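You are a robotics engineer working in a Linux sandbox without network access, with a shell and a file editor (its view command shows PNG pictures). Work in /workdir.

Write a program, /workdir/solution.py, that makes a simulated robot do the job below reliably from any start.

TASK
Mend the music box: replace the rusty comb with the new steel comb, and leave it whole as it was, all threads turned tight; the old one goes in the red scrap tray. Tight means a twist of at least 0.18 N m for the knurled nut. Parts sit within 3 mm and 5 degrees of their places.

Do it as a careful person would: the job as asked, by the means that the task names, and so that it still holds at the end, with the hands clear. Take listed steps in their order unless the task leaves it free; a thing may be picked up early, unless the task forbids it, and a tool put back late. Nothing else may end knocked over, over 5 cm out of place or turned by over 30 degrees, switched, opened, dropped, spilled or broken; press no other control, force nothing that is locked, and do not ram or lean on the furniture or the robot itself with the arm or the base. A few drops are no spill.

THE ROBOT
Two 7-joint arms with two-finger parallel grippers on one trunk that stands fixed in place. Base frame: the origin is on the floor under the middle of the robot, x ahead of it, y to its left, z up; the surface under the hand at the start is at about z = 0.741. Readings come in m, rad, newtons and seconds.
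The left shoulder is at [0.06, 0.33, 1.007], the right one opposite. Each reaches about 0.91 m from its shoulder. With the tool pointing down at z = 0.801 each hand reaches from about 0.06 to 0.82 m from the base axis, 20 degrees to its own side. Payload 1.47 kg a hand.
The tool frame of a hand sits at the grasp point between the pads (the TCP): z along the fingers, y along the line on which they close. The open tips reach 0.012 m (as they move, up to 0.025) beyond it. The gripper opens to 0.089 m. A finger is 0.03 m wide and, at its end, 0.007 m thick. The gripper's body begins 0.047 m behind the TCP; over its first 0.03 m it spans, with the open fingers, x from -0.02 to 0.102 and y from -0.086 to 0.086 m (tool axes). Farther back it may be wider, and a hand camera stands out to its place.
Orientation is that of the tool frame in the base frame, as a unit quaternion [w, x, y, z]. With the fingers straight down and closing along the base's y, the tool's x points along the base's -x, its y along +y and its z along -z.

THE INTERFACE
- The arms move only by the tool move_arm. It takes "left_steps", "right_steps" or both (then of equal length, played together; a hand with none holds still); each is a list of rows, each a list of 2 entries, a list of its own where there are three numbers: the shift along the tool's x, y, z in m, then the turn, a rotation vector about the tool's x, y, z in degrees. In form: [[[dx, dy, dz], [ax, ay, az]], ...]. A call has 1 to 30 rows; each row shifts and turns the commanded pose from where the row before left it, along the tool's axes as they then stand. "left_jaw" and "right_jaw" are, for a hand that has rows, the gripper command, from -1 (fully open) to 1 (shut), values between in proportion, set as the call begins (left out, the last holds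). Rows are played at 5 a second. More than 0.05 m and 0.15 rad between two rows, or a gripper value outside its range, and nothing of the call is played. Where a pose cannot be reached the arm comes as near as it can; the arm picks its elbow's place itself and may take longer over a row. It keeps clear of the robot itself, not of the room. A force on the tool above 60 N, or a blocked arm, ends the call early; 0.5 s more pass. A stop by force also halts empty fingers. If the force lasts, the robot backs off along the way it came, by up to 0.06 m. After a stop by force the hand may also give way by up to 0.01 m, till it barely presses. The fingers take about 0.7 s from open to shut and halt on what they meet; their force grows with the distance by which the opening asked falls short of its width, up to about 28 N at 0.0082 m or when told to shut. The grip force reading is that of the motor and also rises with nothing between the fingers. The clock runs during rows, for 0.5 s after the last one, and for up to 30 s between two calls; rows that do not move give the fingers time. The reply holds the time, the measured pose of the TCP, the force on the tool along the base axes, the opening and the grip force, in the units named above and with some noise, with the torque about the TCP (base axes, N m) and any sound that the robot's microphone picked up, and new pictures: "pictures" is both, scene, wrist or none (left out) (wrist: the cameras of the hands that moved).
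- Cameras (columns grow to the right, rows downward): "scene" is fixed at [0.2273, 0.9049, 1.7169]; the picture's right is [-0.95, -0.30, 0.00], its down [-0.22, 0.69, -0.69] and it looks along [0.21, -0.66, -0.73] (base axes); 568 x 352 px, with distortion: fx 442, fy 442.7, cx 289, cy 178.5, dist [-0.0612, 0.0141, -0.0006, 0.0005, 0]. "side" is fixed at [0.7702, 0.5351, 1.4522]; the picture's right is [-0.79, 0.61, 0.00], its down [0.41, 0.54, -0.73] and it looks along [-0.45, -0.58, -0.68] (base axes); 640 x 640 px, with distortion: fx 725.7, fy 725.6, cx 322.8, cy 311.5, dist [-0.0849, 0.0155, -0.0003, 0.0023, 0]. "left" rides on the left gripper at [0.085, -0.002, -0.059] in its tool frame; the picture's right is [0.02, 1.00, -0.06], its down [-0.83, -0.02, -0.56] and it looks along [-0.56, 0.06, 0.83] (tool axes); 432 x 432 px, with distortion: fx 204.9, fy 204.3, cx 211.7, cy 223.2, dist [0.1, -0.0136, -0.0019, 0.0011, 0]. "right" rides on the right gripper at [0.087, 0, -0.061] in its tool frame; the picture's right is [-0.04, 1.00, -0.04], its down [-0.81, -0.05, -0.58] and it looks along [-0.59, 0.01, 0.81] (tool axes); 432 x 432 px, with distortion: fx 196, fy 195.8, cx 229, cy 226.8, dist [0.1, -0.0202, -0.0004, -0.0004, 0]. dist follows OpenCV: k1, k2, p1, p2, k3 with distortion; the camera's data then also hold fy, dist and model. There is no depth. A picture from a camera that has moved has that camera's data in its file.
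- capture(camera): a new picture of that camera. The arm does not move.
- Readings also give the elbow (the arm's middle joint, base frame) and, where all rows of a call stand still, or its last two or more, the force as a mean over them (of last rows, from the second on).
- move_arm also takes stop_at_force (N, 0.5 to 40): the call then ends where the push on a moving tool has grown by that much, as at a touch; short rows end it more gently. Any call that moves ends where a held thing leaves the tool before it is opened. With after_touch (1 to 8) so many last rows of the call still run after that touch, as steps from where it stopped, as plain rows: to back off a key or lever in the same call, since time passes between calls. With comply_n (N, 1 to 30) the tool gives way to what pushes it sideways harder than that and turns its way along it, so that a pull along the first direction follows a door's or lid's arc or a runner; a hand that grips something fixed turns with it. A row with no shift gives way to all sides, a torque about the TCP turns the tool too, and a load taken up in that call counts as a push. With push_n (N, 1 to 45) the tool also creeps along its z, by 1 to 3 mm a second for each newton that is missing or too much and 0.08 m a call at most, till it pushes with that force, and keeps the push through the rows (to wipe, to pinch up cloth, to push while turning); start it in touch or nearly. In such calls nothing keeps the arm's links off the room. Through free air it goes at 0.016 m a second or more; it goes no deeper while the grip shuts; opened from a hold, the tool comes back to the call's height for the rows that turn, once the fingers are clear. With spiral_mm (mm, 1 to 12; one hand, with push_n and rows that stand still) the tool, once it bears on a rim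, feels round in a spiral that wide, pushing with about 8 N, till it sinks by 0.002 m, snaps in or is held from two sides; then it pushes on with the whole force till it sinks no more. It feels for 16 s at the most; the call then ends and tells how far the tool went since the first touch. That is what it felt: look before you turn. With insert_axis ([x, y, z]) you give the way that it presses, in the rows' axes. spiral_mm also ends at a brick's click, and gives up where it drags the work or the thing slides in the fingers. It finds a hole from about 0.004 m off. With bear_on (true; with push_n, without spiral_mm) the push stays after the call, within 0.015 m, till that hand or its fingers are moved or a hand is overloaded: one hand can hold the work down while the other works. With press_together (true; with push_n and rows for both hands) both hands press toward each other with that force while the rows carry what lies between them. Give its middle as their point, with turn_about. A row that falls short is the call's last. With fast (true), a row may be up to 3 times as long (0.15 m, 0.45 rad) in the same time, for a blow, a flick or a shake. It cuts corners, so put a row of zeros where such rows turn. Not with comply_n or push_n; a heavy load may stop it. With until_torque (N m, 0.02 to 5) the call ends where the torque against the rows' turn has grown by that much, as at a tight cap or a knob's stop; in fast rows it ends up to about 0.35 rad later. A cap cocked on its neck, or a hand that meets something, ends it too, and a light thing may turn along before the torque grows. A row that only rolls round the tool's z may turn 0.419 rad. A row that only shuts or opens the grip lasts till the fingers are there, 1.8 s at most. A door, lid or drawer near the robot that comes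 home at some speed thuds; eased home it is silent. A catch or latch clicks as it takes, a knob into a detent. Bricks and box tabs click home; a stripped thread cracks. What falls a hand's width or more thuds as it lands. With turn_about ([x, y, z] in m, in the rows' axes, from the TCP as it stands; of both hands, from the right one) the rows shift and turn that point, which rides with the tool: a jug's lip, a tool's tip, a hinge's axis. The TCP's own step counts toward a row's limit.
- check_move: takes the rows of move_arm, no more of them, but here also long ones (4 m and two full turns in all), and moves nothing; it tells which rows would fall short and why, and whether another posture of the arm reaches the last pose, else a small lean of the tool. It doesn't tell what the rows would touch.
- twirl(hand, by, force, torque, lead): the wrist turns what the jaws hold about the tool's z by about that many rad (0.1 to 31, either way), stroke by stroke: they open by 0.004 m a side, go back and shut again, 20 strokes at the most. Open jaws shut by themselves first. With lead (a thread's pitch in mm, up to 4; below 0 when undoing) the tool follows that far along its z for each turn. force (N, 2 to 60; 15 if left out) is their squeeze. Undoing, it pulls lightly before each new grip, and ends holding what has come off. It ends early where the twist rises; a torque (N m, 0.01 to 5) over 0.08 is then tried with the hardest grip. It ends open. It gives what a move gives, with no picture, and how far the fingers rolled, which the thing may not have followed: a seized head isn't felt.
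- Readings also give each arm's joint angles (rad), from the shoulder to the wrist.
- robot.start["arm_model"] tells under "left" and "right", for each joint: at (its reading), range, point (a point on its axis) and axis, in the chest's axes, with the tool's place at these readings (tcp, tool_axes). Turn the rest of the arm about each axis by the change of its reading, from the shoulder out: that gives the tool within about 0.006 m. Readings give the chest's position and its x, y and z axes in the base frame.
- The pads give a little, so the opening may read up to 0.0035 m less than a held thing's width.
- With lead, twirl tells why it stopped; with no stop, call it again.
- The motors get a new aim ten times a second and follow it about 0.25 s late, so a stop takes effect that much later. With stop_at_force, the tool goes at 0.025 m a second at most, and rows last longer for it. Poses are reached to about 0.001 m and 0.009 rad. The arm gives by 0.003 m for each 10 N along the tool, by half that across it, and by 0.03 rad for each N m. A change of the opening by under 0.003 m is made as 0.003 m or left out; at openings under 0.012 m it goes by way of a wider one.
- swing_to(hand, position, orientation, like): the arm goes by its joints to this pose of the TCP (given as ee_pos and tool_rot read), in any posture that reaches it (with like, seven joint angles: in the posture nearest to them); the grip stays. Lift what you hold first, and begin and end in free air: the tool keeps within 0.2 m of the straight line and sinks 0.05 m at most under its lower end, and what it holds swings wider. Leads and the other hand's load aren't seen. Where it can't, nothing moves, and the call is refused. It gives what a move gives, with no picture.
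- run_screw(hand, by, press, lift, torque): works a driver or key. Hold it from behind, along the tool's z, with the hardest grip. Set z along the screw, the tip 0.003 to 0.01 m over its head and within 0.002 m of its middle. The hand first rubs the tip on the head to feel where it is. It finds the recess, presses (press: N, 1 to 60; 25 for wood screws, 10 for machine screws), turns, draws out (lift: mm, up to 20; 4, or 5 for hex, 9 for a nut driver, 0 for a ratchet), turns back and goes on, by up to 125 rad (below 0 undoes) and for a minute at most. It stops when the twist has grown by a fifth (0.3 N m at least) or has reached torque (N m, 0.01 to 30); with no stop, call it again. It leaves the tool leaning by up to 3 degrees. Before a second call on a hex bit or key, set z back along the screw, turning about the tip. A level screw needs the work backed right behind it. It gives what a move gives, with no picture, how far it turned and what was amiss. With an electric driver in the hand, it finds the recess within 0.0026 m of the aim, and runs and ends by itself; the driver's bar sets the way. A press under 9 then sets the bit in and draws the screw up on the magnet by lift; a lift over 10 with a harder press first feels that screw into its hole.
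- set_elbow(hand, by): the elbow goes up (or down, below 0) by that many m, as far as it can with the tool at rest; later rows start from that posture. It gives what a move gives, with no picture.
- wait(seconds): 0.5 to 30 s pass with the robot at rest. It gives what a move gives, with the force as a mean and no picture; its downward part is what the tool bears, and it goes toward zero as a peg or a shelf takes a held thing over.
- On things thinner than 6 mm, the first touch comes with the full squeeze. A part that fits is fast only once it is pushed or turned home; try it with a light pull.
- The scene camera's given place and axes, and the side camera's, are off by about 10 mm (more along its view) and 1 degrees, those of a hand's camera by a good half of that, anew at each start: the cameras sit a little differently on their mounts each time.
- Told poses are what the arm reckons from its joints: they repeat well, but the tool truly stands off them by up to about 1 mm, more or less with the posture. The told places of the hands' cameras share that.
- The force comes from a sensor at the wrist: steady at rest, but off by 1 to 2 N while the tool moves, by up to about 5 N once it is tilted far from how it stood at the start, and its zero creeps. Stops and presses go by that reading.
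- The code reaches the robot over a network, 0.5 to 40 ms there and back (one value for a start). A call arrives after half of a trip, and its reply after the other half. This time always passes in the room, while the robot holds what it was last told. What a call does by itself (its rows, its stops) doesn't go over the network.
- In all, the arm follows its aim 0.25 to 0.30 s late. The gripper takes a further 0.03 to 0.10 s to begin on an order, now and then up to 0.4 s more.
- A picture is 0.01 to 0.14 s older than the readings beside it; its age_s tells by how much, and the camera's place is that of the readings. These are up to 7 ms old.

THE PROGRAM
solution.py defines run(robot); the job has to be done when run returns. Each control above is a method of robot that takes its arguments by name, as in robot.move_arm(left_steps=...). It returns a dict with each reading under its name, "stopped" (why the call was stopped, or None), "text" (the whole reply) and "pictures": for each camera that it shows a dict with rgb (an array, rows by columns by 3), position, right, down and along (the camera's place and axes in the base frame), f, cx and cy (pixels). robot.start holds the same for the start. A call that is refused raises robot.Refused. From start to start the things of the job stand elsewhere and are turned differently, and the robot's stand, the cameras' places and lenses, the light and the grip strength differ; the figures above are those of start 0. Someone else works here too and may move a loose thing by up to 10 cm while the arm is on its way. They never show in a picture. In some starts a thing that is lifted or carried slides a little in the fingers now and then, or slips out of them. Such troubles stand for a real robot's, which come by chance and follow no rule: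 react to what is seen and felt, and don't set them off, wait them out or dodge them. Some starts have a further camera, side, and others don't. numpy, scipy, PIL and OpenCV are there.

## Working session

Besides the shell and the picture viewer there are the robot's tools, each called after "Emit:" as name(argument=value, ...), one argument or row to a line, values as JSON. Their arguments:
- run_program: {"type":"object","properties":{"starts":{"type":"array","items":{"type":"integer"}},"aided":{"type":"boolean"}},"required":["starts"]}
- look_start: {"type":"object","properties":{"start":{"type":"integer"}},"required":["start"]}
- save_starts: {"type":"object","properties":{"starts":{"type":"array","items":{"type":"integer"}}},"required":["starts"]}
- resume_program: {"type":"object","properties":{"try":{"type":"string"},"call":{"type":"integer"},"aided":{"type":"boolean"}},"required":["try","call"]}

Start 0 reads:
t: 0.0
left_ee_pos: [0.4223, 0.1887, 1.0295]
left_tool_rot: [-0.001, 0.0, 1.0, 0.001]
left_contact_force: [0.0, 0.0, 0.1]
left_ft_torque: [0.0, 0.01, 0.0]
left_grip_width: 0.0888
left_grasp_force: 0.1
left_joint angles: [1.264, -0.435, -0.747, 2.159, -0.3, 1.325, -2.499]
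left_elbow: [0.067, 0.4251, 1.289]
right_ee_pos: [0.4353, -0.1563, 1.0728]
right_tool_rot: [0.0, 0.0, 1.0, 0.001]
right_contact_force: [-0.1, 0.0, 0.0]
right_ft_torque: [0.0, -0.01, 0.0]
right_grip_width: 0.0888
right_grasp_force: 0.0
right_joint angles: [1.14, -0.279, -0.609, 1.97, -0.161, 1.405, -2.566]
right_elbow: [0.0709, -0.3781, 1.3009]
chest position: [-0.0001, -0.0001, 1.007]
chest axes: [[1.0, -0.0004, 0.0], [0.0004, 1.0, 0.0], [0.0, 0.0, 1.0]]
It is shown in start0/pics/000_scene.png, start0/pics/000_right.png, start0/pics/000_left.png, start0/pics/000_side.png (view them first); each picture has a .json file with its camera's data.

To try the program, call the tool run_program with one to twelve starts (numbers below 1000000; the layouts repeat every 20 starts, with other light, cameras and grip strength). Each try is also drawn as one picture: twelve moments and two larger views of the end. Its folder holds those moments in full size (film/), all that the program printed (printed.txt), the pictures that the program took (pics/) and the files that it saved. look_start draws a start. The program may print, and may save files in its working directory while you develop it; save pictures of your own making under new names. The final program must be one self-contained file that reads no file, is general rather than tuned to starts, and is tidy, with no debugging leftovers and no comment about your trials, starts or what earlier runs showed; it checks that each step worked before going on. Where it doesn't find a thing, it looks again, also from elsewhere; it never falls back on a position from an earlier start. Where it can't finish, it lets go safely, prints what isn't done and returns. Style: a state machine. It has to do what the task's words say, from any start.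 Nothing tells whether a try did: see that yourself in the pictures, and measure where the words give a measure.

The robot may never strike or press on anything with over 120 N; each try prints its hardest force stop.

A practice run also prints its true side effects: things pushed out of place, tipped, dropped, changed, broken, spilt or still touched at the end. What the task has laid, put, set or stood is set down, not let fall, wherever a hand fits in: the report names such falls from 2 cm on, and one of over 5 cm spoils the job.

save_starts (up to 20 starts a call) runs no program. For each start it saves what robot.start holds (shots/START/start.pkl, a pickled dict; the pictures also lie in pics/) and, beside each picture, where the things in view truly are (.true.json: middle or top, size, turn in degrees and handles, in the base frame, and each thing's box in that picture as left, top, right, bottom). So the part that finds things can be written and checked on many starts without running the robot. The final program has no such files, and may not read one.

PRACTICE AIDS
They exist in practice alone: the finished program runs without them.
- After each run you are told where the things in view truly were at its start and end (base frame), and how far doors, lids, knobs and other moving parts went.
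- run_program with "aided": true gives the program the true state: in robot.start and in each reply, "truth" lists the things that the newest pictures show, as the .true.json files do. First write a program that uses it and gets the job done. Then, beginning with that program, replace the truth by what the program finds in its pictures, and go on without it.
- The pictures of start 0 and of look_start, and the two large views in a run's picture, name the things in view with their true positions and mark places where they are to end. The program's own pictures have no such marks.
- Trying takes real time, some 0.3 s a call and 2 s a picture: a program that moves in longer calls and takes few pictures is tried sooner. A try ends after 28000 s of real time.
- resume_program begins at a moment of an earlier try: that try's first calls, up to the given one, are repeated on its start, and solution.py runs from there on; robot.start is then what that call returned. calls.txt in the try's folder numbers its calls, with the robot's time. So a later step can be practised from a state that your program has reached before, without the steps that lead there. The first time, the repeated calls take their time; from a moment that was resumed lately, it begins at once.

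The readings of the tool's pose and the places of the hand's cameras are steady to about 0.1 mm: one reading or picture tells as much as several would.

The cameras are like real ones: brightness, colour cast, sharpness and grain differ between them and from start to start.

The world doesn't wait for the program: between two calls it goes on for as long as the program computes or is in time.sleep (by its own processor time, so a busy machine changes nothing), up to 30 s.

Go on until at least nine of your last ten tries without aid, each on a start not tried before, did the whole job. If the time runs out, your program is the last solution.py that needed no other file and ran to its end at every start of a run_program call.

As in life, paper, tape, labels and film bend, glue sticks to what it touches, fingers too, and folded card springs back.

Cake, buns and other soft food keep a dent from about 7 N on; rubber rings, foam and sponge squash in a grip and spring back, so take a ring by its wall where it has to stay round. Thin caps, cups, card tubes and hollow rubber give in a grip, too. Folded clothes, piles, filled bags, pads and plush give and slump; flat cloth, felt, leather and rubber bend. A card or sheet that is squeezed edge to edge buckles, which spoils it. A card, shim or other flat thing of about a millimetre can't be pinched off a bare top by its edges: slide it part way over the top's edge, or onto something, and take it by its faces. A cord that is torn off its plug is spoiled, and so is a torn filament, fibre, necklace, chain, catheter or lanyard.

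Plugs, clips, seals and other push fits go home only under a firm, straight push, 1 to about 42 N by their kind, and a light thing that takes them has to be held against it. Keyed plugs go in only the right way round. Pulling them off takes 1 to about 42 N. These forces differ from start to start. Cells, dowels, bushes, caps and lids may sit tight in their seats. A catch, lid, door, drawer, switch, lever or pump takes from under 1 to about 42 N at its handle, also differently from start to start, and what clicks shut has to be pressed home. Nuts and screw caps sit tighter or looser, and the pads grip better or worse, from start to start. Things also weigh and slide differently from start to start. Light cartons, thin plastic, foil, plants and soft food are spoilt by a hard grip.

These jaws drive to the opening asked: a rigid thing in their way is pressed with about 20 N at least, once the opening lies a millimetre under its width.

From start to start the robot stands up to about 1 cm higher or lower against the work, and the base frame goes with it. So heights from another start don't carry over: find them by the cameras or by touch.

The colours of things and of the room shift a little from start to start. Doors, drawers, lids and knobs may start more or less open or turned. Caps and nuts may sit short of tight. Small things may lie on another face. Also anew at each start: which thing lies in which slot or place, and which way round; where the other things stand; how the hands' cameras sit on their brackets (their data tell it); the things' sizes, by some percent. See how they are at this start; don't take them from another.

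```bash
cd /workdir; ls -laR . | head -50; cat start0/pics/*.json; nproc; free -g; python3 -V
```

```text
.:
total 16
drwxr-xr-x  4 agent agent 4096 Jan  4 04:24 .
drwxr-xr-x 22 root  root  4096 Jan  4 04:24 ..
drwxr-xr-x  2 agent agent 4096 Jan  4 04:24 pics
drwxr-xr-x  3 agent agent 4096 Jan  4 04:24 start0

./pics:
total 8
drwxr-xr-x 2 agent agent 4096 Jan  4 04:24 .
drwxr-xr-x 4 agent agent 4096 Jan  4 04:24 ..

./start0:
total 12
drwxr-xr-x 3 agent agent 4096 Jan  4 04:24 .
drwxr-xr-x 4 agent agent 4096 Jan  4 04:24 ..
drwxr-xr-x 2 agent agent 4096 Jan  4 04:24 pics

./start0/pics:
total 1296
drwxr-xr-x 2 agent agent   4096 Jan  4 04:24 .
drwxr-xr-x 3 agent agent   4096 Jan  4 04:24 ..
-rw-r--r-- 1 agent agent    272 Jan  1  1970 000_left.json
-rw-r--r-- 1 agent agent 254244 Jan  1  1970 000_left.png
-rw-r--r-- 1 agent agent    275 Jan  1  1970 000_right.json
-rw-r--r-- 1 agent agent 234785 Jan  1  1970 000_right.png
-rw-r--r-- 1 agent agent    276 Jan  1  1970 000_scene.json
-rw-r--r-- 1 agent agent 260405 Jan  1  1970 000_scene.png
-rw-r--r-- 1 agent agent    276 Jan  1  1970 000_side.json
-rw-r--r-- 1 agent agent 540714 Jan  1  1970 000_side.png
{"position": [0.3369, 0.187, 1.0893], "right": [-0.0187, 0.9979, 0.0622], "down": [0.831, -0.0191, 0.556], "along": [0.5559, 0.0621, -0.8289], "f": 204.9, "cx": 211.7, "cy": 223.2, "fy": 204.3, "dist": [0.1, -0.0136, -0.0019, 0.0011, 0], "model": "radial", "age_s": 0.045}{"position": [0.3472, -0.1583, 1.1328], "right": [0.0358, 0.9985, 0.0392], "down": [0.8095, -0.052, 0.5848], "along": [0.5861, 0.0108, -0.8102], "f": 196.0, "cx": 229.0, "cy": 226.8, "fy": 195.8, "dist": [0.1, -0.0202, -0.0004, -0.0004, 0], "model": "radial", "age_s": 0.031}{"position": [0.2273, 0.9049, 1.7169], "right": [-0.9536, -0.301, 0.0], "down": [-0.2187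, 0.6931, -0.6869], "along": [0.2067, -0.655, -0.7268], "f": 442.0, "cx": 289.0, "cy": 178.5, "fy": 442.7, "dist": [-0.0612, 0.0141, -0.0006, 0.0005, 0], "model": "radial", "age_s": 0.026}{"position": [0.7702, 0.5351, 1.4522], "right": [-0.7938, 0.6082, 0.0], "down": [0.4136, 0.5398, -0.7332], "along": [-0.4459, -0.582, -0.6801], "f": 725.7, "cx": 322.8, "cy": 311.5, "fy": 725.6, "dist": [-0.0849, 0.0155, -0.0003, 0.0023, 0], "model": "radial", "age_s": 0.029}2
               total        used        free      shared  buff/cache   available
Mem:               3           0           3           0           0           3
Swap:              0           0           0
Python 3.13.15
```

View /workdir/start0/pics/000_scene.png

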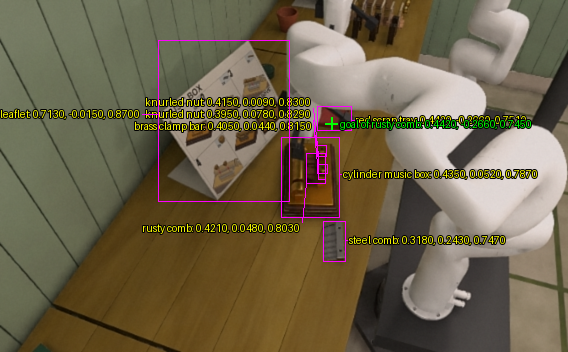

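View /workdir/start0/pics/000_side.png

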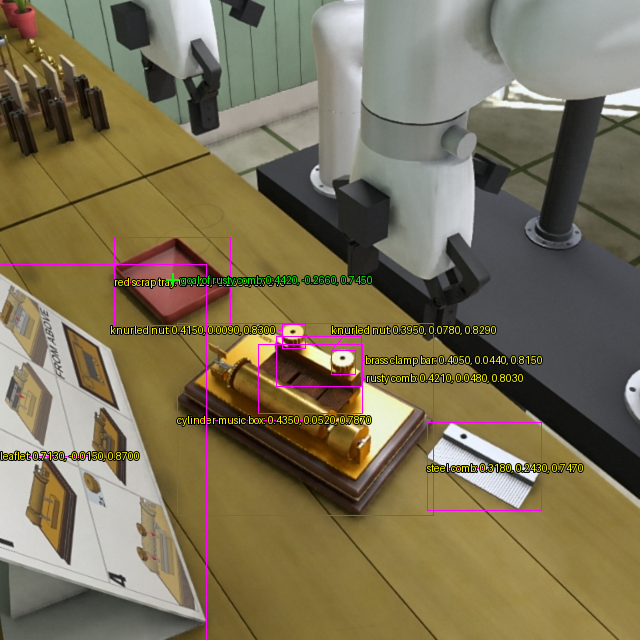

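View /workdir/start0/pics/000_left.png

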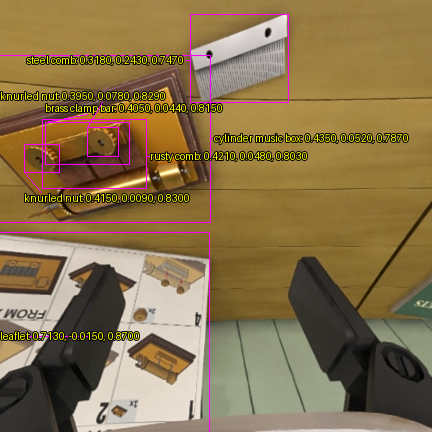

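View /workdir/start0/pics/000_right.png

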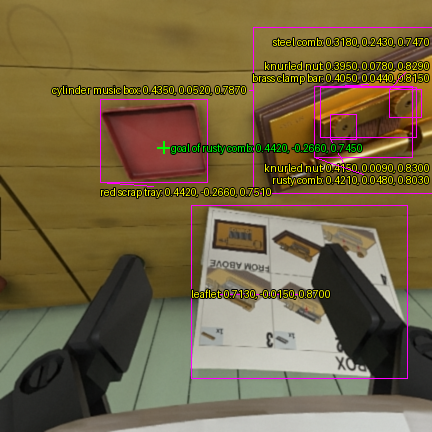

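Emit:
save_starts(
  starts=[0,1,2,3,4,5,6,7,8,9,10,11,12,13,14,15,16,17,18,19],
)

```text
shots/0: start.pkl, pics/000_scene.true.json, pics/000_right.true.json, pics/000_left.true.json, pics/000_side.true.json
shots/1: start.pkl, pics/000_scene.true.json, pics/000_right.true.json, pics/000_left.true.json, pics/000_side.true.json
shots/2: start.pkl, pics/000_scene.true.json, pics/000_right.true.json, pics/000_left.true.json, pics/000_side.true.json
shots/3: start.pkl, pics/000_scene.true.json, pics/000_right.true.json, pics/000_left.true.json, pics/000_side.true.json
shots/4: start.pkl, pics/000_scene.true.json, pics/000_right.true.json, pics/000_left.true.json, pics/000_side.true.json
shots/5: start.pkl, pics/000_scene.true.json, pics/000_right.true.json, pics/000_left.true.json, pics/000_side.true.json
shots/6: start.pkl, pics/000_scene.true.json, pics/000_right.true.json, pics/000_left.true.json, pics/000_side.true.json
shots/7: start.pkl, pics/000_scene.true.json, pics/000_right.true.json, pics/000_left.true.json, pics/000_side.true.json
shots/8: start.pkl, pics/000_scene.true.json, pics/000_right.true.json, pics/000_left.true.json, pics/000_side.true.json
shots/9: start.pkl, pics/000_scene.true.json, pics/000_right.true.json, pics/000_left.true.json, pics/000_side.true.json
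shots/10: start.pkl, pics/000_scene.true.json, pics/000_right.true.json, pics/000_left.true.json, pics/000_side.true.json
shots/11: start.pkl, pics/000_scene.true.json, pics/000_right.true.json, pics/000_left.true.json, pics/000_side.true.json
shots/12: start.pkl, pics/000_scene.true.json, pics/000_right.true.json, pics/000_left.true.json, pics/000_side.true.json
shots/13: start.pkl, pics/000_scene.true.json, pics/000_right.true.json, pics/000_left.true.json, pics/000_side.true.json
shots/14: start.pkl, pics/000_scene.true.json, pics/000_right.true.json, pics/000_left.true.json, pics/000_side.true.json
shots/15: start.pkl, pics/000_scene.true.json, pics/000_right.true.json, pics/000_left.true.json, pics/000_side.true.json
shots/16: start.pkl, pics/000_scene.true.json, pics/000_right.true.json, pics/000_left.true.json, pics/000_side.true.json
shots/17: start.pkl, pics/000_scene.true.json, pics/000_right.true.json, pics/000_left.true.json, pics/000_side.true.json
shots/18: start.pkl, pics/000_scene.true.json, pics/000_right.true.json, pics/000_left.true.json, pics/000_side.true.json
shots/19: start.pkl, pics/000_scene.true.json, pics/000_right.true.json, pics/000_left.true.json, pics/000_side.true.json
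```

```bash
cd /workdir; ls shots/0 shots/0/pics; cat shots/0/pics/000_side.true.json; echo; python3 -c "
import pickle
s=pickle.load(open('shots/0/start.pkl','rb'))
for k,v in s.items():
    if k=='pictures':
        for c,p in v.items(): print(c,{a:(b if a!='rgb' else b.shape) for a,b in p.items()})
    else: print(k,repr(v))
"; pip list 2>/dev/null
```

```text
shots/0:
pics
start.pkl

shots/0/pics:
000_left.json
000_left.png
000_left.true.json
000_right.json
000_right.png
000_right.true.json
000_scene.json
000_scene.png
000_scene.true.json
000_side.json
000_side.png
000_side.true.json
{"time_s": 0.0, "things": [{"name": "cylinder music box", "centre": [0.435, 0.052, 0.787], "size": [0.276, 0.159, 0.092], "yaw": -74.0, "tilt": 0, "foot_top_z": [0.741, 0.833], "box": [177, 323, 433, 515]}, {"name": "steel comb", "centre": [0.318, 0.243, 0.747], "size": [0.117, 0.054, 0.013], "yaw": -75.0, "tilt": 0, "foot_top_z": [0.741, 0.754], "box": [427, 422, 541, 510]}, {"name": "brass clamp bar", "centre": [0.405, 0.044, 0.815], "size": [0.11, 0.019, 0.01], "yaw": -74.0, "tilt": 0, "foot_top_z": [0.81, 0.819], "box": [276, 336, 361, 386]}, {"name": "knurled nut", "centre": [0.395, 0.078, 0.829], "size": [0.028, 0.028, 0.017], "yaw": 66.0, "tilt": 0, "foot_top_z": [0.821, 0.838], "box": [331, 350, 355, 374]}, {"name": "knurled nut", "centre": [0.415, 0.009, 0.83], "size": [0.028, 0.028, 0.017], "yaw": -101.0, "tilt": 0, "foot_top_z": [0.821, 0.838], "box": [282, 324, 305, 348]}, {"name": "rusty comb", "centre": [0.421, 0.048, 0.803], "size": [0.117, 0.054, 0.013], "yaw": -74.0, "tilt": 0, "foot_top_z": [0.797, 0.81], "box": [258, 344, 362, 413]}, {"name": "red scrap tray", "top": [0.442, -0.266, 0.745], "size": [0.14, 0.103], "yaw": -87.0}, {"name": "red scrap tray", "centre": [0.442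, -0.266, 0.751], "size": [0.149, 0.113, 0.021], "yaw": -87.0, "tilt": 0, "foot_top_z": [0.741, 0.762], "box": [114, 237, 230, 325]}, {"name": "leaflet", "centre": [0.713, -0.015, 0.87], "size": [0.411, 0.188, 0.259], "yaw": -103.0, "tilt": 0, "foot_top_z": [0.741, 1.0], "box": [-13, 264, 206, 648]}]}
stopped None
text 't: 0.0\nleft_ee_pos: [0.4223, 0.1887, 1.0295]\nleft_tool_rot: [-0.001, 0.0, 1.0, 0.001]\nleft_contact_force: [0.0, 0.0, 0.1]\nleft_ft_torque: [0.0, 0.01, 0.0]\nleft_grip_width: 0.0888\nleft_grasp_force: 0.1\nleft_joint angles: [1.264, -0.435, -0.747, 2.159, -0.3, 1.325, -2.499]\nleft_elbow: [0.067, 0.4251, 1.289]\nright_ee_pos: [0.4353, -0.1563, 1.0728]\nright_tool_rot: [0.0, 0.0, 1.0, 0.001]\nright_contact_force: [-0.1, 0.0, 0.0]\nright_ft_torque: [0.0, -0.01, 0.0]\nright_grip_width: 0.0888\nright_grasp_force: 0.0\nright_joint angles: [1.14, -0.279, -0.609, 1.97, -0.161, 1.405, -2.566]\nright_elbow: [0.0709, -0.3781, 1.3009]\nchest position: [-0.0001, -0.0001, 1.007]\nchest axes: [[1.0, -0.0004, 0.0], [0.0004, 1.0, 0.0], [0.0, 0.0, 1.0]]'
t 0.0
left_ee_pos [0.4223, 0.1887, 1.0295]
left_tool_rot [-0.001, 0.0, 1.0, 0.001]
left_contact_force [0.0, 0.0, 0.1]
left_ft_torque [0.0, 0.01, 0.0]
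left_grip_width 0.0888
left_grasp_force 0.1
left_joint angles [1.264, -0.435, -0.747, 2.159, -0.3, 1.325, -2.499]
left_elbow [0.067, 0.4251, 1.289]
right_ee_pos [0.4353, -0.1563, 1.0728]
right_tool_rot [0.0, 0.0, 1.0, 0.001]
right_contact_force [-0.1, 0.0, 0.0]
right_ft_torque [0.0, -0.01, 0.0]
right_grip_width 0.0888
right_grasp_force 0.0
right_joint angles [1.14, -0.279, -0.609, 1.97, -0.161, 1.405, -2.566]
right_elbow [0.0709, -0.3781, 1.3009]
chest position [-0.0001, -0.0001, 1.007]
chest axes [[1.0, -0.0004, 0.0], [0.0004, 1.0, 0.0], [0.0, 0.0, 1.0]]
scene {'position': array([0.2273, 0.9049, 1.7169]), 'right': array([-0.9536, -0.301 ,  0.    ]), 'down': array([-0.2187,  0.6931, -0.6869]), 'along': array([ 0.2067, -0.655 , -0.7268]), 'f': 442.0, 'cx': 289.0, 'cy': 178.5, 'fy': 442.7, 'dist': array([-0.0612,  0.0141, -0.0006,  0.0005,  0.    ]), 'model': 'radial', 'age_s': 0.026, 'rgb': (352, 568, 3)}
right {'position': array([ 0.3472, -0.1583,  1.1328]), 'right': array([0.0358, 0.9985, 0.0392]), 'down': array([ 0.8095, -0.052 ,  0.5848]), 'along': array([ 0.5861,  0.0108, -0.8102]), 'f': 196.0, 'cx': 229.0, 'cy': 226.8, 'fy': 195.8, 'dist': array([ 0.1   , -0.0202, -0.0004, -0.0004,  0.    ]), 'model': 'radial', 'age_s': 0.031, 'rgb': (432, 432, 3)}
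left {'position': array([0.3369, 0.187 , 1.0893]), 'right': array([-0.0187,  0.9979,  0.0622]), 'down': array([ 0.831 , -0.0191,  0.556 ]), 'along': array([ 0.5559,  0.0621, -0.8289]), 'f': 204.9, 'cx': 211.7, 'cy': 223.2, 'fy': 204.3, 'dist': array([ 0.1   , -0.0136, -0.0019,  0.0011,  0.    ]), 'model': 'radial', 'age_s': 0.045, 'rgb': (432, 432, 3)}
side {'position': array([0.7702, 0.5351, 1.4522]), 'right': array([-0.7938,  0.6082,  0.    ]), 'down': array([ 0.4136,  0.5398, -0.7332]), 'along': array([-0.4459, -0.582 , -0.6801]), 'f': 725.7, 'cx': 322.8, 'cy': 311.5, 'fy': 725.6, 'dist': array([-0.0849,  0.0155, -0.0003,  0.0023,  0.    ]), 'model': 'radial', 'age_s': 0.029, 'rgb': (640, 640, 3)}
arm_model {'left': {'at': [1.26397, -0.43476, -0.74735, 2.1588, -0.29985, 1.32436, -2.49966], 'range': [[-3.05433, 3.05433], [-2.02458, 2.05949], [-3.05433, 3.05433], [-0.05236, 3.15905], [-3.05433, 3.05433], [-1.65806, 3.10669], [-3.05433, 3.05433]], 'point': [[0.06, 0.33, 0.0], [0.06, 0.33, 0.0], [0.0227, 0.4477, 0.2657], [0.0673, 0.4252, 0.282], [0.3617, 0.2341, 0.2694], [0.3617, 0.2341, 0.2694], [0.4224, 0.1888, 0.1723]], 'axis': [[0.0, 0.0, -1.0], [0.9533, 0.302, 0.0], [0.1272, -0.4016, -0.9069], [0.513, 0.8092, -0.2864], [-0.7769, 0.5796, 0.2461], [0.598, 0.8015, 0.0], [0.0017, -0.0013, 1.0]], 'slides': [False, False, False, False, False, False, False], 'tcp': [0.4222, 0.189, 0.0225], 'tool_axes': [[-1.0, -0.001, 0.0017], [-0.001, 1.0, 0.0013], [-0.0017, 0.0013, -1.0]]}, 'right': {'at': [1.14005, -0.27943, -0.60947, 1.96978, -0.1597, 1.40447, -2.56546], 'range': [[-3.05433, 3.05433], [-2.02458, 2.05949], [-3.05433, 3.05433], [-0.05236, 3.15905], [-3.05433, 3.05433], [-1.65806, 3.10669], [-3.05433, 3.05433]], 'point': [[0.06, -0.33, 0.0], [0.06, -0.33, 0.0], [0.0263, -0.4034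, 0.2816], [0.0708, -0.3784, 0.2935], [0.3715, -0.1979, 0.3124], [0.3715, -0.1979, 0.3124], [0.4353, -0.1565, 0.2155]], 'axis': [[0.0, 0.0, 1.0], [-0.9086, 0.4176, 0.0], [-0.1151, -0.2505, 0.9612], [-0.5153, 0.8423, 0.1578], [0.8273, 0.537, -0.1651], [-0.5444, 0.8388, 0.001], [-0.0001, 0.0011, -1.0]], 'slides': [False, False, False, False, False, False, False], 'tcp': [0.4353, -0.1563, 0.0657], 'tool_axes': [[-1.0, 0.0005, 0.0001], [0.0005, 1.0, 0.0011], [-0.0001, 0.0011, -1.0]]}}
```

```bash
cd /workdir; python3 -c "
import json,glob,pickle
for i in range(20):
    th={}
    s=pickle.load(open(f'shots/{i}/start.pkl','rb'))
    print('==',i,s['left_ee_pos'],s['right_ee_pos'],list(s['pictures']), s['chest position'])
    for f in sorted(glob.glob(f'shots/{i}/pics/*.true.json')):
        for t in json.load(open(f))['things']:
            if 'centre' in t: th[(t['name'],tuple(t['centre']))]=t
    for k,t in sorted(th.items()): print('  ',t['name'],t['centre'],t['size'],t['yaw'],t['tilt'],t['foot_top_z'])
"; python3 -m pip list 2>/dev/null; python3 -c "import cv2,scipy,numpy;print(cv2.__version__,scipy.__version__,numpy.__version__)"
```

```text
== 0 [0.4223, 0.1887, 1.0295] [0.4353, -0.1563, 1.0728] ['scene', 'right', 'left', 'side'] [-0.0001, -0.0001, 1.007]
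   brass clamp bar [0.405, 0.044, 0.815] [0.11, 0.019, 0.01] -74.0 0 [0.81, 0.819]
   cylinder music box [0.435, 0.052, 0.787] [0.276, 0.159, 0.092] -74.0 0 [0.741, 0.833]
   knurled nut [0.395, 0.078, 0.829] [0.028, 0.028, 0.017] 66.0 0 [0.821, 0.838]
   knurled nut [0.415, 0.009, 0.83] [0.028, 0.028, 0.017] -101.0 0 [0.821, 0.838]
   leaflet [0.713, -0.015, 0.87] [0.411, 0.188, 0.259] -103.0 0 [0.741, 1.0]
   red scrap tray [0.442, -0.266, 0.751] [0.149, 0.113, 0.021] -87.0 0 [0.741, 0.762]
   rusty comb [0.421, 0.048, 0.803] [0.117, 0.054, 0.013] -74.0 0 [0.797, 0.81]
   steel comb [0.318, 0.243, 0.747] [0.117, 0.054, 0.013] -75.0 0 [0.741, 0.754]
== 1 [0.4172, 0.2002, 1.0767] [0.5612, -0.3034, 1.0058] ['scene', 'right', 'left', 'side'] [0.0001, -0.0001, 1.0072]
   brass clamp bar [0.328, 0.011, 0.811] [0.104, 0.018, 0.009] -106.0 0 [0.807, 0.816]
   cylinder music box [0.357, 0.003, 0.785] [0.26, 0.15, 0.087] -106.0 0 [0.742, 0.829]
   knurled nut [0.319, -0.021, 0.824] [0.026, 0.026, 0.016] -106.0 0 [0.816, 0.832]
   knurled nut [0.338, 0.044, 0.826] [0.026, 0.026, 0.016] 168.0 0 [0.818, 0.834]
   leaflet [0.738, -0.007, 0.884] [0.449, 0.206, 0.283] -99.0 0 [0.742, 1.025]
   red scrap tray [0.436, -0.254, 0.753] [0.148, 0.115, 0.022] -98.0 0 [0.742, 0.764]
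   round polish tin [0.778, -0.452, 0.757] [0.074, 0.072, 0.031] 73.0 180 [0.742, 0.772]
   rusty comb [0.344, 0.007, 0.801] [0.11, 0.051, 0.012] -106.0 0 [0.795, 0.807]
   steel comb [0.541, 0.128, 0.748] [0.11, 0.051, 0.012] 25.0 0 [0.742, 0.754]
== 2 [0.4427, 0.135, 1.0201] [0.4605, -0.196, 1.0415] ['scene', 'right', 'left', 'side'] [0.0001, -0.0001, 1.007]
   brass clamp bar [0.522, -0.018, 0.813] [0.098, 0.017, 0.009] -60.0 0 [0.809, 0.817]
   cylinder music box [0.547, -0.004, 0.789] [0.246, 0.142, 0.082] -60.0 0 [0.747, 0.83]
   knurled nut [0.507, 0.009, 0.825] [0.025, 0.025, 0.015] 150.0 0 [0.818, 0.833]
   knurled nut [0.538, -0.046, 0.825] [0.025, 0.025, 0.015] -60.0 0 [0.817, 0.832]
   leaflet [0.785, 0.054, 0.89] [0.452, 0.207, 0.285] -82.0 0 [0.747, 1.033]
   red scrap tray [0.586, -0.297, 0.758] [0.158, 0.106, 0.022] -71.0 0 [0.747, 0.769]
   rusty comb [0.536, -0.011, 0.803] [0.104, 0.048, 0.011] -60.0 0 [0.798, 0.809]
   steel comb [0.526, 0.273, 0.753] [0.104, 0.048, 0.011] 34.0 0 [0.747, 0.759]
== 3 [0.405, 0.2249, 1.0721] [0.3559, -0.1635, 1.1061] ['scene', 'right', 'left', 'side'] [0.0002, 0.0, 1.0068]
   brass clamp bar [0.452, 0.033, 0.819] [0.112, 0.019, 0.01] -88.0 0 [0.814, 0.824]
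   cylinder music box [0.485, 0.034, 0.791] [0.28, 0.161, 0.094] -88.0 0 [0.744, 0.838]
   knurled nut [0.451, 0.07, 0.833] [0.028, 0.028, 0.017] 161.0 0 [0.825, 0.842]
   knurled nut [0.454, -0.003, 0.833] [0.028, 0.028, 0.017] -88.0 0 [0.824, 0.841]
   red scrap tray [0.417, -0.309, 0.755] [0.167, 0.106, 0.02] -83.0 0 [0.744, 0.765]
   rusty comb [0.47, 0.034, 0.808] [0.118, 0.054, 0.013] -88.0 0 [0.802, 0.814]
   steel comb [0.565, 0.326, 0.751] [0.118, 0.054, 0.013] -80.0 0 [0.744, 0.757]
== 4 [0.4695, 0.2544, 1.0094] [0.4366, -0.1533, 1.066] ['scene', 'right', 'left', 'side'] [0.0001, 0.0, 1.0069]
   brass clamp bar [0.369, 0.038, 0.808] [0.107, 0.019, 0.009] -57.0 0 [0.804, 0.813]
   cylinder music box [0.395, 0.055, 0.782] [0.268, 0.155, 0.09] -57.0 0 [0.737, 0.826]
   knurled nut [0.35, 0.067, 0.822] [0.027, 0.027, 0.017] -179.0 0 [0.814, 0.83]
   knurled nut [0.388, 0.008, 0.821] [0.027, 0.027, 0.017] -57.0 0 [0.813, 0.83]
   leaflet [0.678, 0.174, 0.872] [0.429, 0.197, 0.271] -94.0 0 [0.737, 1.007]
   red scrap tray [0.432, -0.21, 0.747] [0.169, 0.103, 0.021] -104.0 0 [0.737, 0.758]
   rusty comb [0.383, 0.047, 0.798] [0.114, 0.052, 0.012] -57.0 0 [0.791, 0.804]
   steel comb [0.409, 0.325, 0.743] [0.114, 0.052, 0.012] 84.0 0 [0.737, 0.749]
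== 5 [0.3758, 0.1101, 1.1012] [0.3994, -0.2346, 1.0948] ['scene', 'right', 'left', 'side'] [-0.0, -0.0, 1.0071]
   brass clamp bar [0.404, -0.05, 0.811] [0.11, 0.019, 0.01] -25.0 0 [0.806, 0.815]
   cylinder music box [0.417, -0.021, 0.783] [0.275, 0.159, 0.092] -25.0 0 [0.737, 0.829]
   knurled nut [0.372, -0.035, 0.824] [0.027, 0.027, 0.017] -25.0 0 [0.815, 0.832]
   knurled nut [0.437, -0.065, 0.824] [0.027, 0.027, 0.017] -25.0 0 [0.815, 0.832]
   leaflet [0.684, 0.052, 0.86] [0.389, 0.178, 0.246] -89.0 0 [0.737, 0.983]
   red scrap tray [0.452, -0.303, 0.748] [0.169, 0.108, 0.021] -95.0 0 [0.737, 0.759]
   rusty comb [0.411, -0.035, 0.799] [0.116, 0.053, 0.013] -25.0 0 [0.793, 0.806]
   steel comb [0.462, 0.202, 0.743] [0.116, 0.053, 0.013] 179.0 0 [0.737, 0.75]
== 6 [0.4297, 0.1718, 1.0199] [0.4561, -0.1821, 1.0182] ['scene', 'right', 'left', 'side'] [-0.0, 0.0, 1.0071]
   brass clamp bar [0.284, 0.06, 0.798] [0.101, 0.018, 0.009] -91.0 0 [0.793, 0.802]
   cylinder music box [0.313, 0.06, 0.772] [0.253, 0.146, 0.085] -91.0 0 [0.73, 0.815]
   knurled nut [0.283, 0.027, 0.811] [0.025, 0.025, 0.016] 157.0 0 [0.803, 0.818]
   knurled nut [0.284, 0.093, 0.81] [0.025, 0.025, 0.016] -91.0 0 [0.802, 0.818]
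   leaflet [0.719, 0.0, 0.863] [0.422, 0.194, 0.267] -103.0 0 [0.73, 0.997]
   red scrap tray [0.401, -0.296, 0.742] [0.165, 0.114, 0.023] -102.0 0 [0.73, 0.753]
   rusty comb [0.3, 0.06, 0.788] [0.107, 0.049, 0.012] -91.0 0 [0.782, 0.793]
   steel comb [0.498, 0.06, 0.736] [0.107, 0.049, 0.012] -15.0 0 [0.73, 0.742]
== 7 [0.3827, 0.26, 1.1192] [0.3846, -0.0721, 1.1045] ['scene', 'right', 'left', 'side'] [-0.0003, -0.0001, 1.0068]
   brass clamp bar [0.413, 0.096, 0.812] [0.107, 0.019, 0.009] -69.0 0 [0.807, 0.816]
   cylinder music box [0.442, 0.107, 0.785] [0.268, 0.155, 0.09] -69.0 0 [0.74, 0.83]
   knurled nut [0.4, 0.129, 0.826] [0.027, 0.027, 0.017] 131.0 0 [0.818, 0.834]
   knurled nut [0.425, 0.063, 0.824] [0.027, 0.027, 0.017] -69.0 0 [0.816, 0.833]
   red scrap tray [0.55, -0.194, 0.75] [0.169, 0.102, 0.02] -97.0 0 [0.74, 0.76]
   rusty comb [0.428, 0.102, 0.801] [0.114, 0.052, 0.012] -69.0 0 [0.795, 0.807]
   steel comb [0.596, 0.231, 0.746] [0.114, 0.052, 0.012] -72.0 0 [0.74, 0.752]
== 8 [0.3972, 0.2367, 1.0875] [0.3873, -0.0518, 1.0559] ['scene', 'right', 'left', 'side'] [-0.0, -0.0002, 1.0069]
   brass clamp bar [0.386, 0.137, 0.821] [0.109, 0.019, 0.009] -94.0 0 [0.816, 0.825]
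   cylinder music box [0.417, 0.135, 0.793] [0.273, 0.157, 0.091] -94.0 0 [0.748, 0.839]
   knurled nut [0.383, 0.102, 0.835] [0.027, 0.027, 0.017] 70.0 0 [0.827, 0.844]
   knurled nut [0.388, 0.173, 0.834] [0.027, 0.027, 0.017] -94.0 0 [0.825, 0.842]
   red scrap tray [0.477, -0.158, 0.758] [0.152, 0.111, 0.021] -106.0 0 [0.748, 0.768]
   rusty comb [0.403, 0.136, 0.81] [0.115, 0.053, 0.013] -94.0 0 [0.803, 0.816]
   steel comb [0.592, 0.121, 0.754] [0.115, 0.053, 0.013] 56.0 0 [0.748, 0.76]
== 9 [0.4345, 0.1596, 1.0666] [0.4061, -0.2208, 1.0298] ['scene', 'right', 'left', 'side'] [-0.0, 0.0001, 1.0069]
   brass clamp bar [0.523, -0.043, 0.809] [0.111, 0.019, 0.01] -95.0 0 [0.805, 0.814]
   cylinder music box [0.555, -0.046, 0.782] [0.277, 0.16, 0.093] -95.0 0 [0.735, 0.828]
   knurled nut [0.52, -0.079, 0.823] [0.028, 0.028, 0.017] -95.0 0 [0.814, 0.831]
   knurled nut [0.526, -0.007, 0.824] [0.028, 0.028, 0.017] -81.0 0 [0.815, 0.832]
   red scrap tray [0.46, -0.305, 0.746] [0.16, 0.108, 0.021] -85.0 0 [0.735, 0.757]
   rusty comb [0.54, -0.045, 0.798] [0.117, 0.054, 0.013] -95.0 0 [0.792, 0.805]
   steel comb [0.458, 0.195, 0.742] [0.117, 0.054, 0.013] -134.0 0 [0.735, 0.748]
== 10 [0.4144, 0.2063, 1.0178] [0.5903, -0.2783, 0.9966] ['scene', 'right', 'left', 'side'] [-0.0, 0.0, 1.0071]
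   brass clamp bar [0.533, -0.006, 0.801] [0.101, 0.017, 0.009] -88.0 0 [0.796, 0.805]
   cylinder music box [0.562, -0.005, 0.775] [0.252, 0.146, 0.084] -88.0 0 [0.733, 0.818]
   knurled nut [0.532, 0.027, 0.813] [0.025, 0.025, 0.016] -1.0 0 [0.805, 0.821]
   knurled nut [0.535, -0.039, 0.813] [0.025, 0.025, 0.016] -88.0 0 [0.805, 0.821]
   leaflet [0.853, 0.025, 0.869] [0.429, 0.197, 0.271] -91.0 0 [0.733, 1.004]
   red scrap tray [0.521, -0.295, 0.745] [0.167, 0.111, 0.023] -84.0 0 [0.733, 0.756]
   round polish tin [0.783, -0.437, 0.748] [0.069, 0.067, 0.03] -153.0 0 [0.733, 0.763]
   rusty comb [0.549, -0.006, 0.79] [0.107, 0.049, 0.012] -88.0 0 [0.785, 0.796]
   steel comb [0.606, 0.284, 0.739] [0.107, 0.049, 0.012] -92.0 0 [0.733, 0.745]
== 11 [0.4423, 0.1382, 1.0324] [0.4426, -0.2425, 1.0612] ['scene', 'right', 'left', 'side'] [-0.0001, 0.0002, 1.007]
   brass clamp bar [0.531, -0.098, 0.812] [0.108, 0.019, 0.009] -138.0 0 [0.807, 0.816]
   cylinder music box [0.552, -0.121, 0.785] [0.269, 0.155, 0.09] -138.0 0 [0.74, 0.83]
   knurled nut [0.505, -0.122, 0.826] [0.027, 0.027, 0.017] 74.0 0 [0.818, 0.834]
   knurled nut [0.557, -0.074, 0.825] [0.027, 0.027, 0.017] -138.0 0 [0.816, 0.833]
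   red scrap tray [0.58, -0.355, 0.751] [0.167, 0.103, 0.022] -90.0 0 [0.74, 0.762]
   rusty comb [0.543, -0.11, 0.801] [0.114, 0.052, 0.012] -138.0 0 [0.795, 0.807]
   steel comb [0.457, 0.284, 0.746] [0.114, 0.052, 0.012] 121.0 0 [0.74, 0.752]
== 12 [0.3917, 0.2464, 1.0539] [0.46, -0.0515, 0.9963] ['scene', 'right', 'left', 'side'] [-0.0001, -0.0, 1.007]
   brass clamp bar [0.541, 0.14, 0.81] [0.106, 0.018, 0.009] -111.0 0 [0.805, 0.814]
   cylinder music box [0.57, 0.129, 0.783] [0.266, 0.154, 0.089] -111.0 0 [0.739, 0.828]
   knurled nut [0.529, 0.108, 0.825] [0.027, 0.027, 0.016] -102.0 0 [0.816, 0.833]
   knurled nut [0.553, 0.173, 0.824] [0.027, 0.027, 0.016] -136.0 0 [0.815, 0.832]
   red scrap tray [0.549, -0.157, 0.749] [0.155, 0.109, 0.021] -88.0 0 [0.739, 0.76]
   rusty comb [0.557, 0.134, 0.799] [0.113, 0.052, 0.012] -111.0 0 [0.793, 0.805]
   steel comb [0.606, 0.398, 0.745] [0.113, 0.052, 0.012] -59.0 0 [0.739, 0.751]
== 13 [0.3793, 0.2649, 1.0953] [0.3806, -0.0921, 1.063] ['scene', 'right', 'left', 'side'] [-0.0002, 0.0001, 1.0071]
   brass clamp bar [0.476, 0.129, 0.8] [0.103, 0.018, 0.009] -117.0 0 [0.796, 0.805]
   cylinder music box [0.503, 0.115, 0.775] [0.258, 0.149, 0.086] -117.0 0 [0.731, 0.818]
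   knurled nut [0.461, 0.099, 0.813] [0.026, 0.026, 0.016] -7.0 0 [0.805, 0.821]
   knurled nut [0.491, 0.159, 0.814] [0.026, 0.026, 0.016] -162.0 0 [0.806, 0.822]
   red scrap tray [0.546, -0.217, 0.742] [0.168, 0.103, 0.022] -101.0 0 [0.731, 0.753]
   rusty comb [0.49, 0.122, 0.79] [0.109, 0.05, 0.012] -117.0 0 [0.784, 0.796]
   steel comb [0.632, 0.353, 0.737] [0.109, 0.05, 0.012] -45.0 0 [0.731, 0.743]
== 14 [0.4262, 0.1805, 1.0586] [0.425, -0.1834, 1.0463] ['scene', 'right', 'left', 'side'] [-0.0001, -0.0, 1.0071]
   brass clamp bar [0.43, -0.025, 0.808] [0.107, 0.019, 0.009] -105.0 0 [0.803, 0.812]
   cylinder music box [0.459, -0.033, 0.781] [0.268, 0.155, 0.09] -105.0 0 [0.736, 0.826]
   knurled nut [0.42, -0.059, 0.822] [0.027, 0.027, 0.016] 0.0 0 [0.814, 0.83]
   knurled nut [0.439, 0.009, 0.821] [0.027, 0.027, 0.016] 138.0 0 [0.813, 0.829]
   leaflet [0.8, -0.073, 0.871] [0.426, 0.195, 0.269] -65.0 0 [0.736, 1.005]
   red scrap tray [0.564, -0.273, 0.747] [0.151, 0.119, 0.022] -88.0 0 [0.736, 0.758]
   rusty comb [0.446, -0.029, 0.797] [0.113, 0.052, 0.012] -105.0 0 [0.791, 0.803]
   steel comb [0.401, 0.21, 0.742] [0.113, 0.052, 0.012] 25.0 0 [0.736, 0.748]
== 15 [0.4501, 0.1075, 1.0191] [0.4151, -0.2045, 1.0461] ['scene', 'right', 'left', 'side'] [-0.0001, -0.0002, 1.0068]
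   brass clamp bar [0.438, -0.06, 0.8] [0.099, 0.017, 0.009] -114.0 0 [0.796, 0.805]
   cylinder music box [0.464, -0.072, 0.776] [0.247, 0.142, 0.082] -114.0 0 [0.734, 0.817]
   knurled nut [0.425, -0.089, 0.813] [0.025, 0.025, 0.015] 3.0 0 [0.806, 0.821]
   knurled nut [0.452, -0.031, 0.812] [0.025, 0.025, 0.015] -114.0 0 [0.805, 0.82]
   leaflet [0.758, -0.108, 0.877] [0.452, 0.207, 0.286] -105.0 0 [0.735, 1.02]
   red scrap tray [0.424, -0.332, 0.745] [0.171, 0.109, 0.022] -91.0 0 [0.734, 0.756]
   rusty comb [0.452, -0.066, 0.79] [0.104, 0.048, 0.011] -114.0 0 [0.785, 0.796]
   steel comb [0.563, 0.163, 0.74] [0.104, 0.048, 0.011] 88.0 0 [0.734, 0.746]
== 16 [0.4204, 0.1919, 1.0503] [0.4406, -0.1429, 1.0605] ['scene', 'right', 'left', 'side'] [0.0002, -0.0001, 1.007]
   brass clamp bar [0.56, 0.077, 0.822] [0.11, 0.019, 0.01] -89.0 0 [0.817, 0.826]
   cylinder music box [0.592, 0.078, 0.794] [0.276, 0.159, 0.092] -89.0 0 [0.748, 0.84]
   knurled nut [0.56, 0.114, 0.836] [0.028, 0.028, 0.017] -22.0 0 [0.828, 0.845]
   knurled nut [0.561, 0.041, 0.836] [0.028, 0.028, 0.017] -31.0 0 [0.828, 0.845]
   red scrap tray [0.511, -0.26, 0.76] [0.152, 0.115, 0.023] -82.0 0 [0.748, 0.771]
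   rusty comb [0.577, 0.078, 0.811] [0.117, 0.054, 0.013] -89.0 0 [0.804, 0.817]
   steel comb [0.652, 0.294, 0.754] [0.117, 0.054, 0.013] 50.0 0 [0.748, 0.761]
== 17 [0.3509, 0.1737, 1.1063] [0.4274, -0.1779, 1.0293] ['scene', 'right', 'left', 'side'] [0.0001, -0.0001, 1.007]
   brass clamp bar [0.518, 0.001, 0.815] [0.11, 0.019, 0.01] -103.0 0 [0.81, 0.82]
   cylinder music box [0.549, -0.006, 0.788] [0.275, 0.158, 0.092] -103.0 0 [0.742, 0.833]
   knurled nut [0.51, -0.034, 0.828] [0.027, 0.027, 0.017] -103.0 0 [0.82, 0.837]
   knurled nut [0.526, 0.036, 0.828] [0.027, 0.027, 0.017] -103.0 0 [0.82, 0.837]
   red scrap tray [0.567, -0.266, 0.752] [0.148, 0.102, 0.022] -74.0 0 [0.742, 0.763]
   rusty comb [0.535, -0.002, 0.804] [0.116, 0.053, 0.013] -103.0 0 [0.798, 0.81]
   steel comb [0.418, 0.234, 0.748] [0.116, 0.053, 0.013] 173.0 0 [0.742, 0.754]
== 18 [0.3884, 0.3372, 1.0708] [0.4626, -0.021, 1.0126] ['scene', 'right', 'left', 'side'] [-0.0002, 0.0, 1.0069]
   brass clamp bar [0.427, 0.109, 0.816] [0.104, 0.018, 0.009] -50.0 0 [0.811, 0.82]
   cylinder music box [0.45, 0.129, 0.79] [0.259, 0.15, 0.087] -50.0 0 [0.746, 0.833]
   knurled nut [0.405, 0.135, 0.829] [0.026, 0.026, 0.016] 94.0 0 [0.821, 0.836]
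   knurled nut [0.449, 0.083, 0.828] [0.026, 0.026, 0.016] -50.0 0 [0.82, 0.836]
   leaflet [0.711, 0.203, 0.89] [0.455, 0.208, 0.287] -89.0 0 [0.746, 1.034]
   red scrap tray [0.507, -0.17, 0.757] [0.171, 0.115, 0.022] -75.0 0 [0.746, 0.768]
   rusty comb [0.439, 0.12, 0.805] [0.11, 0.05, 0.012] -50.0 0 [0.799, 0.811]
   steel comb [0.466, 0.447, 0.752] [0.11, 0.05, 0.012] 88.0 0 [0.746, 0.758]
== 19 [0.4629, 0.4024, 1.0821] [0.3875, -0.0541, 1.0782] ['scene', 'right', 'left', 'side'] [0.0001, 0.0, 1.007]
   brass clamp bar [0.42, 0.184, 0.801] [0.102, 0.018, 0.009] -84.0 0 [0.796, 0.805]
   cylinder music box [0.449, 0.187, 0.775] [0.255, 0.147, 0.085] -84.0 0 [0.733, 0.818]
   knurled nut [0.417, 0.217, 0.814] [0.026, 0.026, 0.016] -132.0 0 [0.806, 0.822]
   knurled nut [0.423, 0.15, 0.813] [0.026, 0.026, 0.016] -84.0 0 [0.805, 0.821]
   red scrap tray [0.489, -0.209, 0.744] [0.169, 0.107, 0.022] -87.0 0 [0.733, 0.755]
   rusty comb [0.436, 0.185, 0.791] [0.108, 0.05, 0.012] -84.0 0 [0.785, 0.796]
   steel comb [0.442, 0.397, 0.739] [0.108, 0.05, 0.012] -143.0 0 [0.733, 0.744]
4.12.0 1.16.1 2.3.5
```

```bash
cd /workdir; mkdir -p v; python3 -c "
import cv2,numpy as np
for cam,sz in (('side',(400,400)),('left',(400,400)),('right',(400,400)),('scene',(400,248))):
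    ims=[cv2.resize(cv2.imread(f'shots/{i}/pics/000_{cam}.png'),sz,interpolation=cv2.INTER_AREA) for i in range(20)]
    cv2.imwrite(f'v/all_{cam}.png',np.vstack([np.hstack(ims[r*5:r*5+5]) for r in range(4)]))
"
```

```text
(no output)
```

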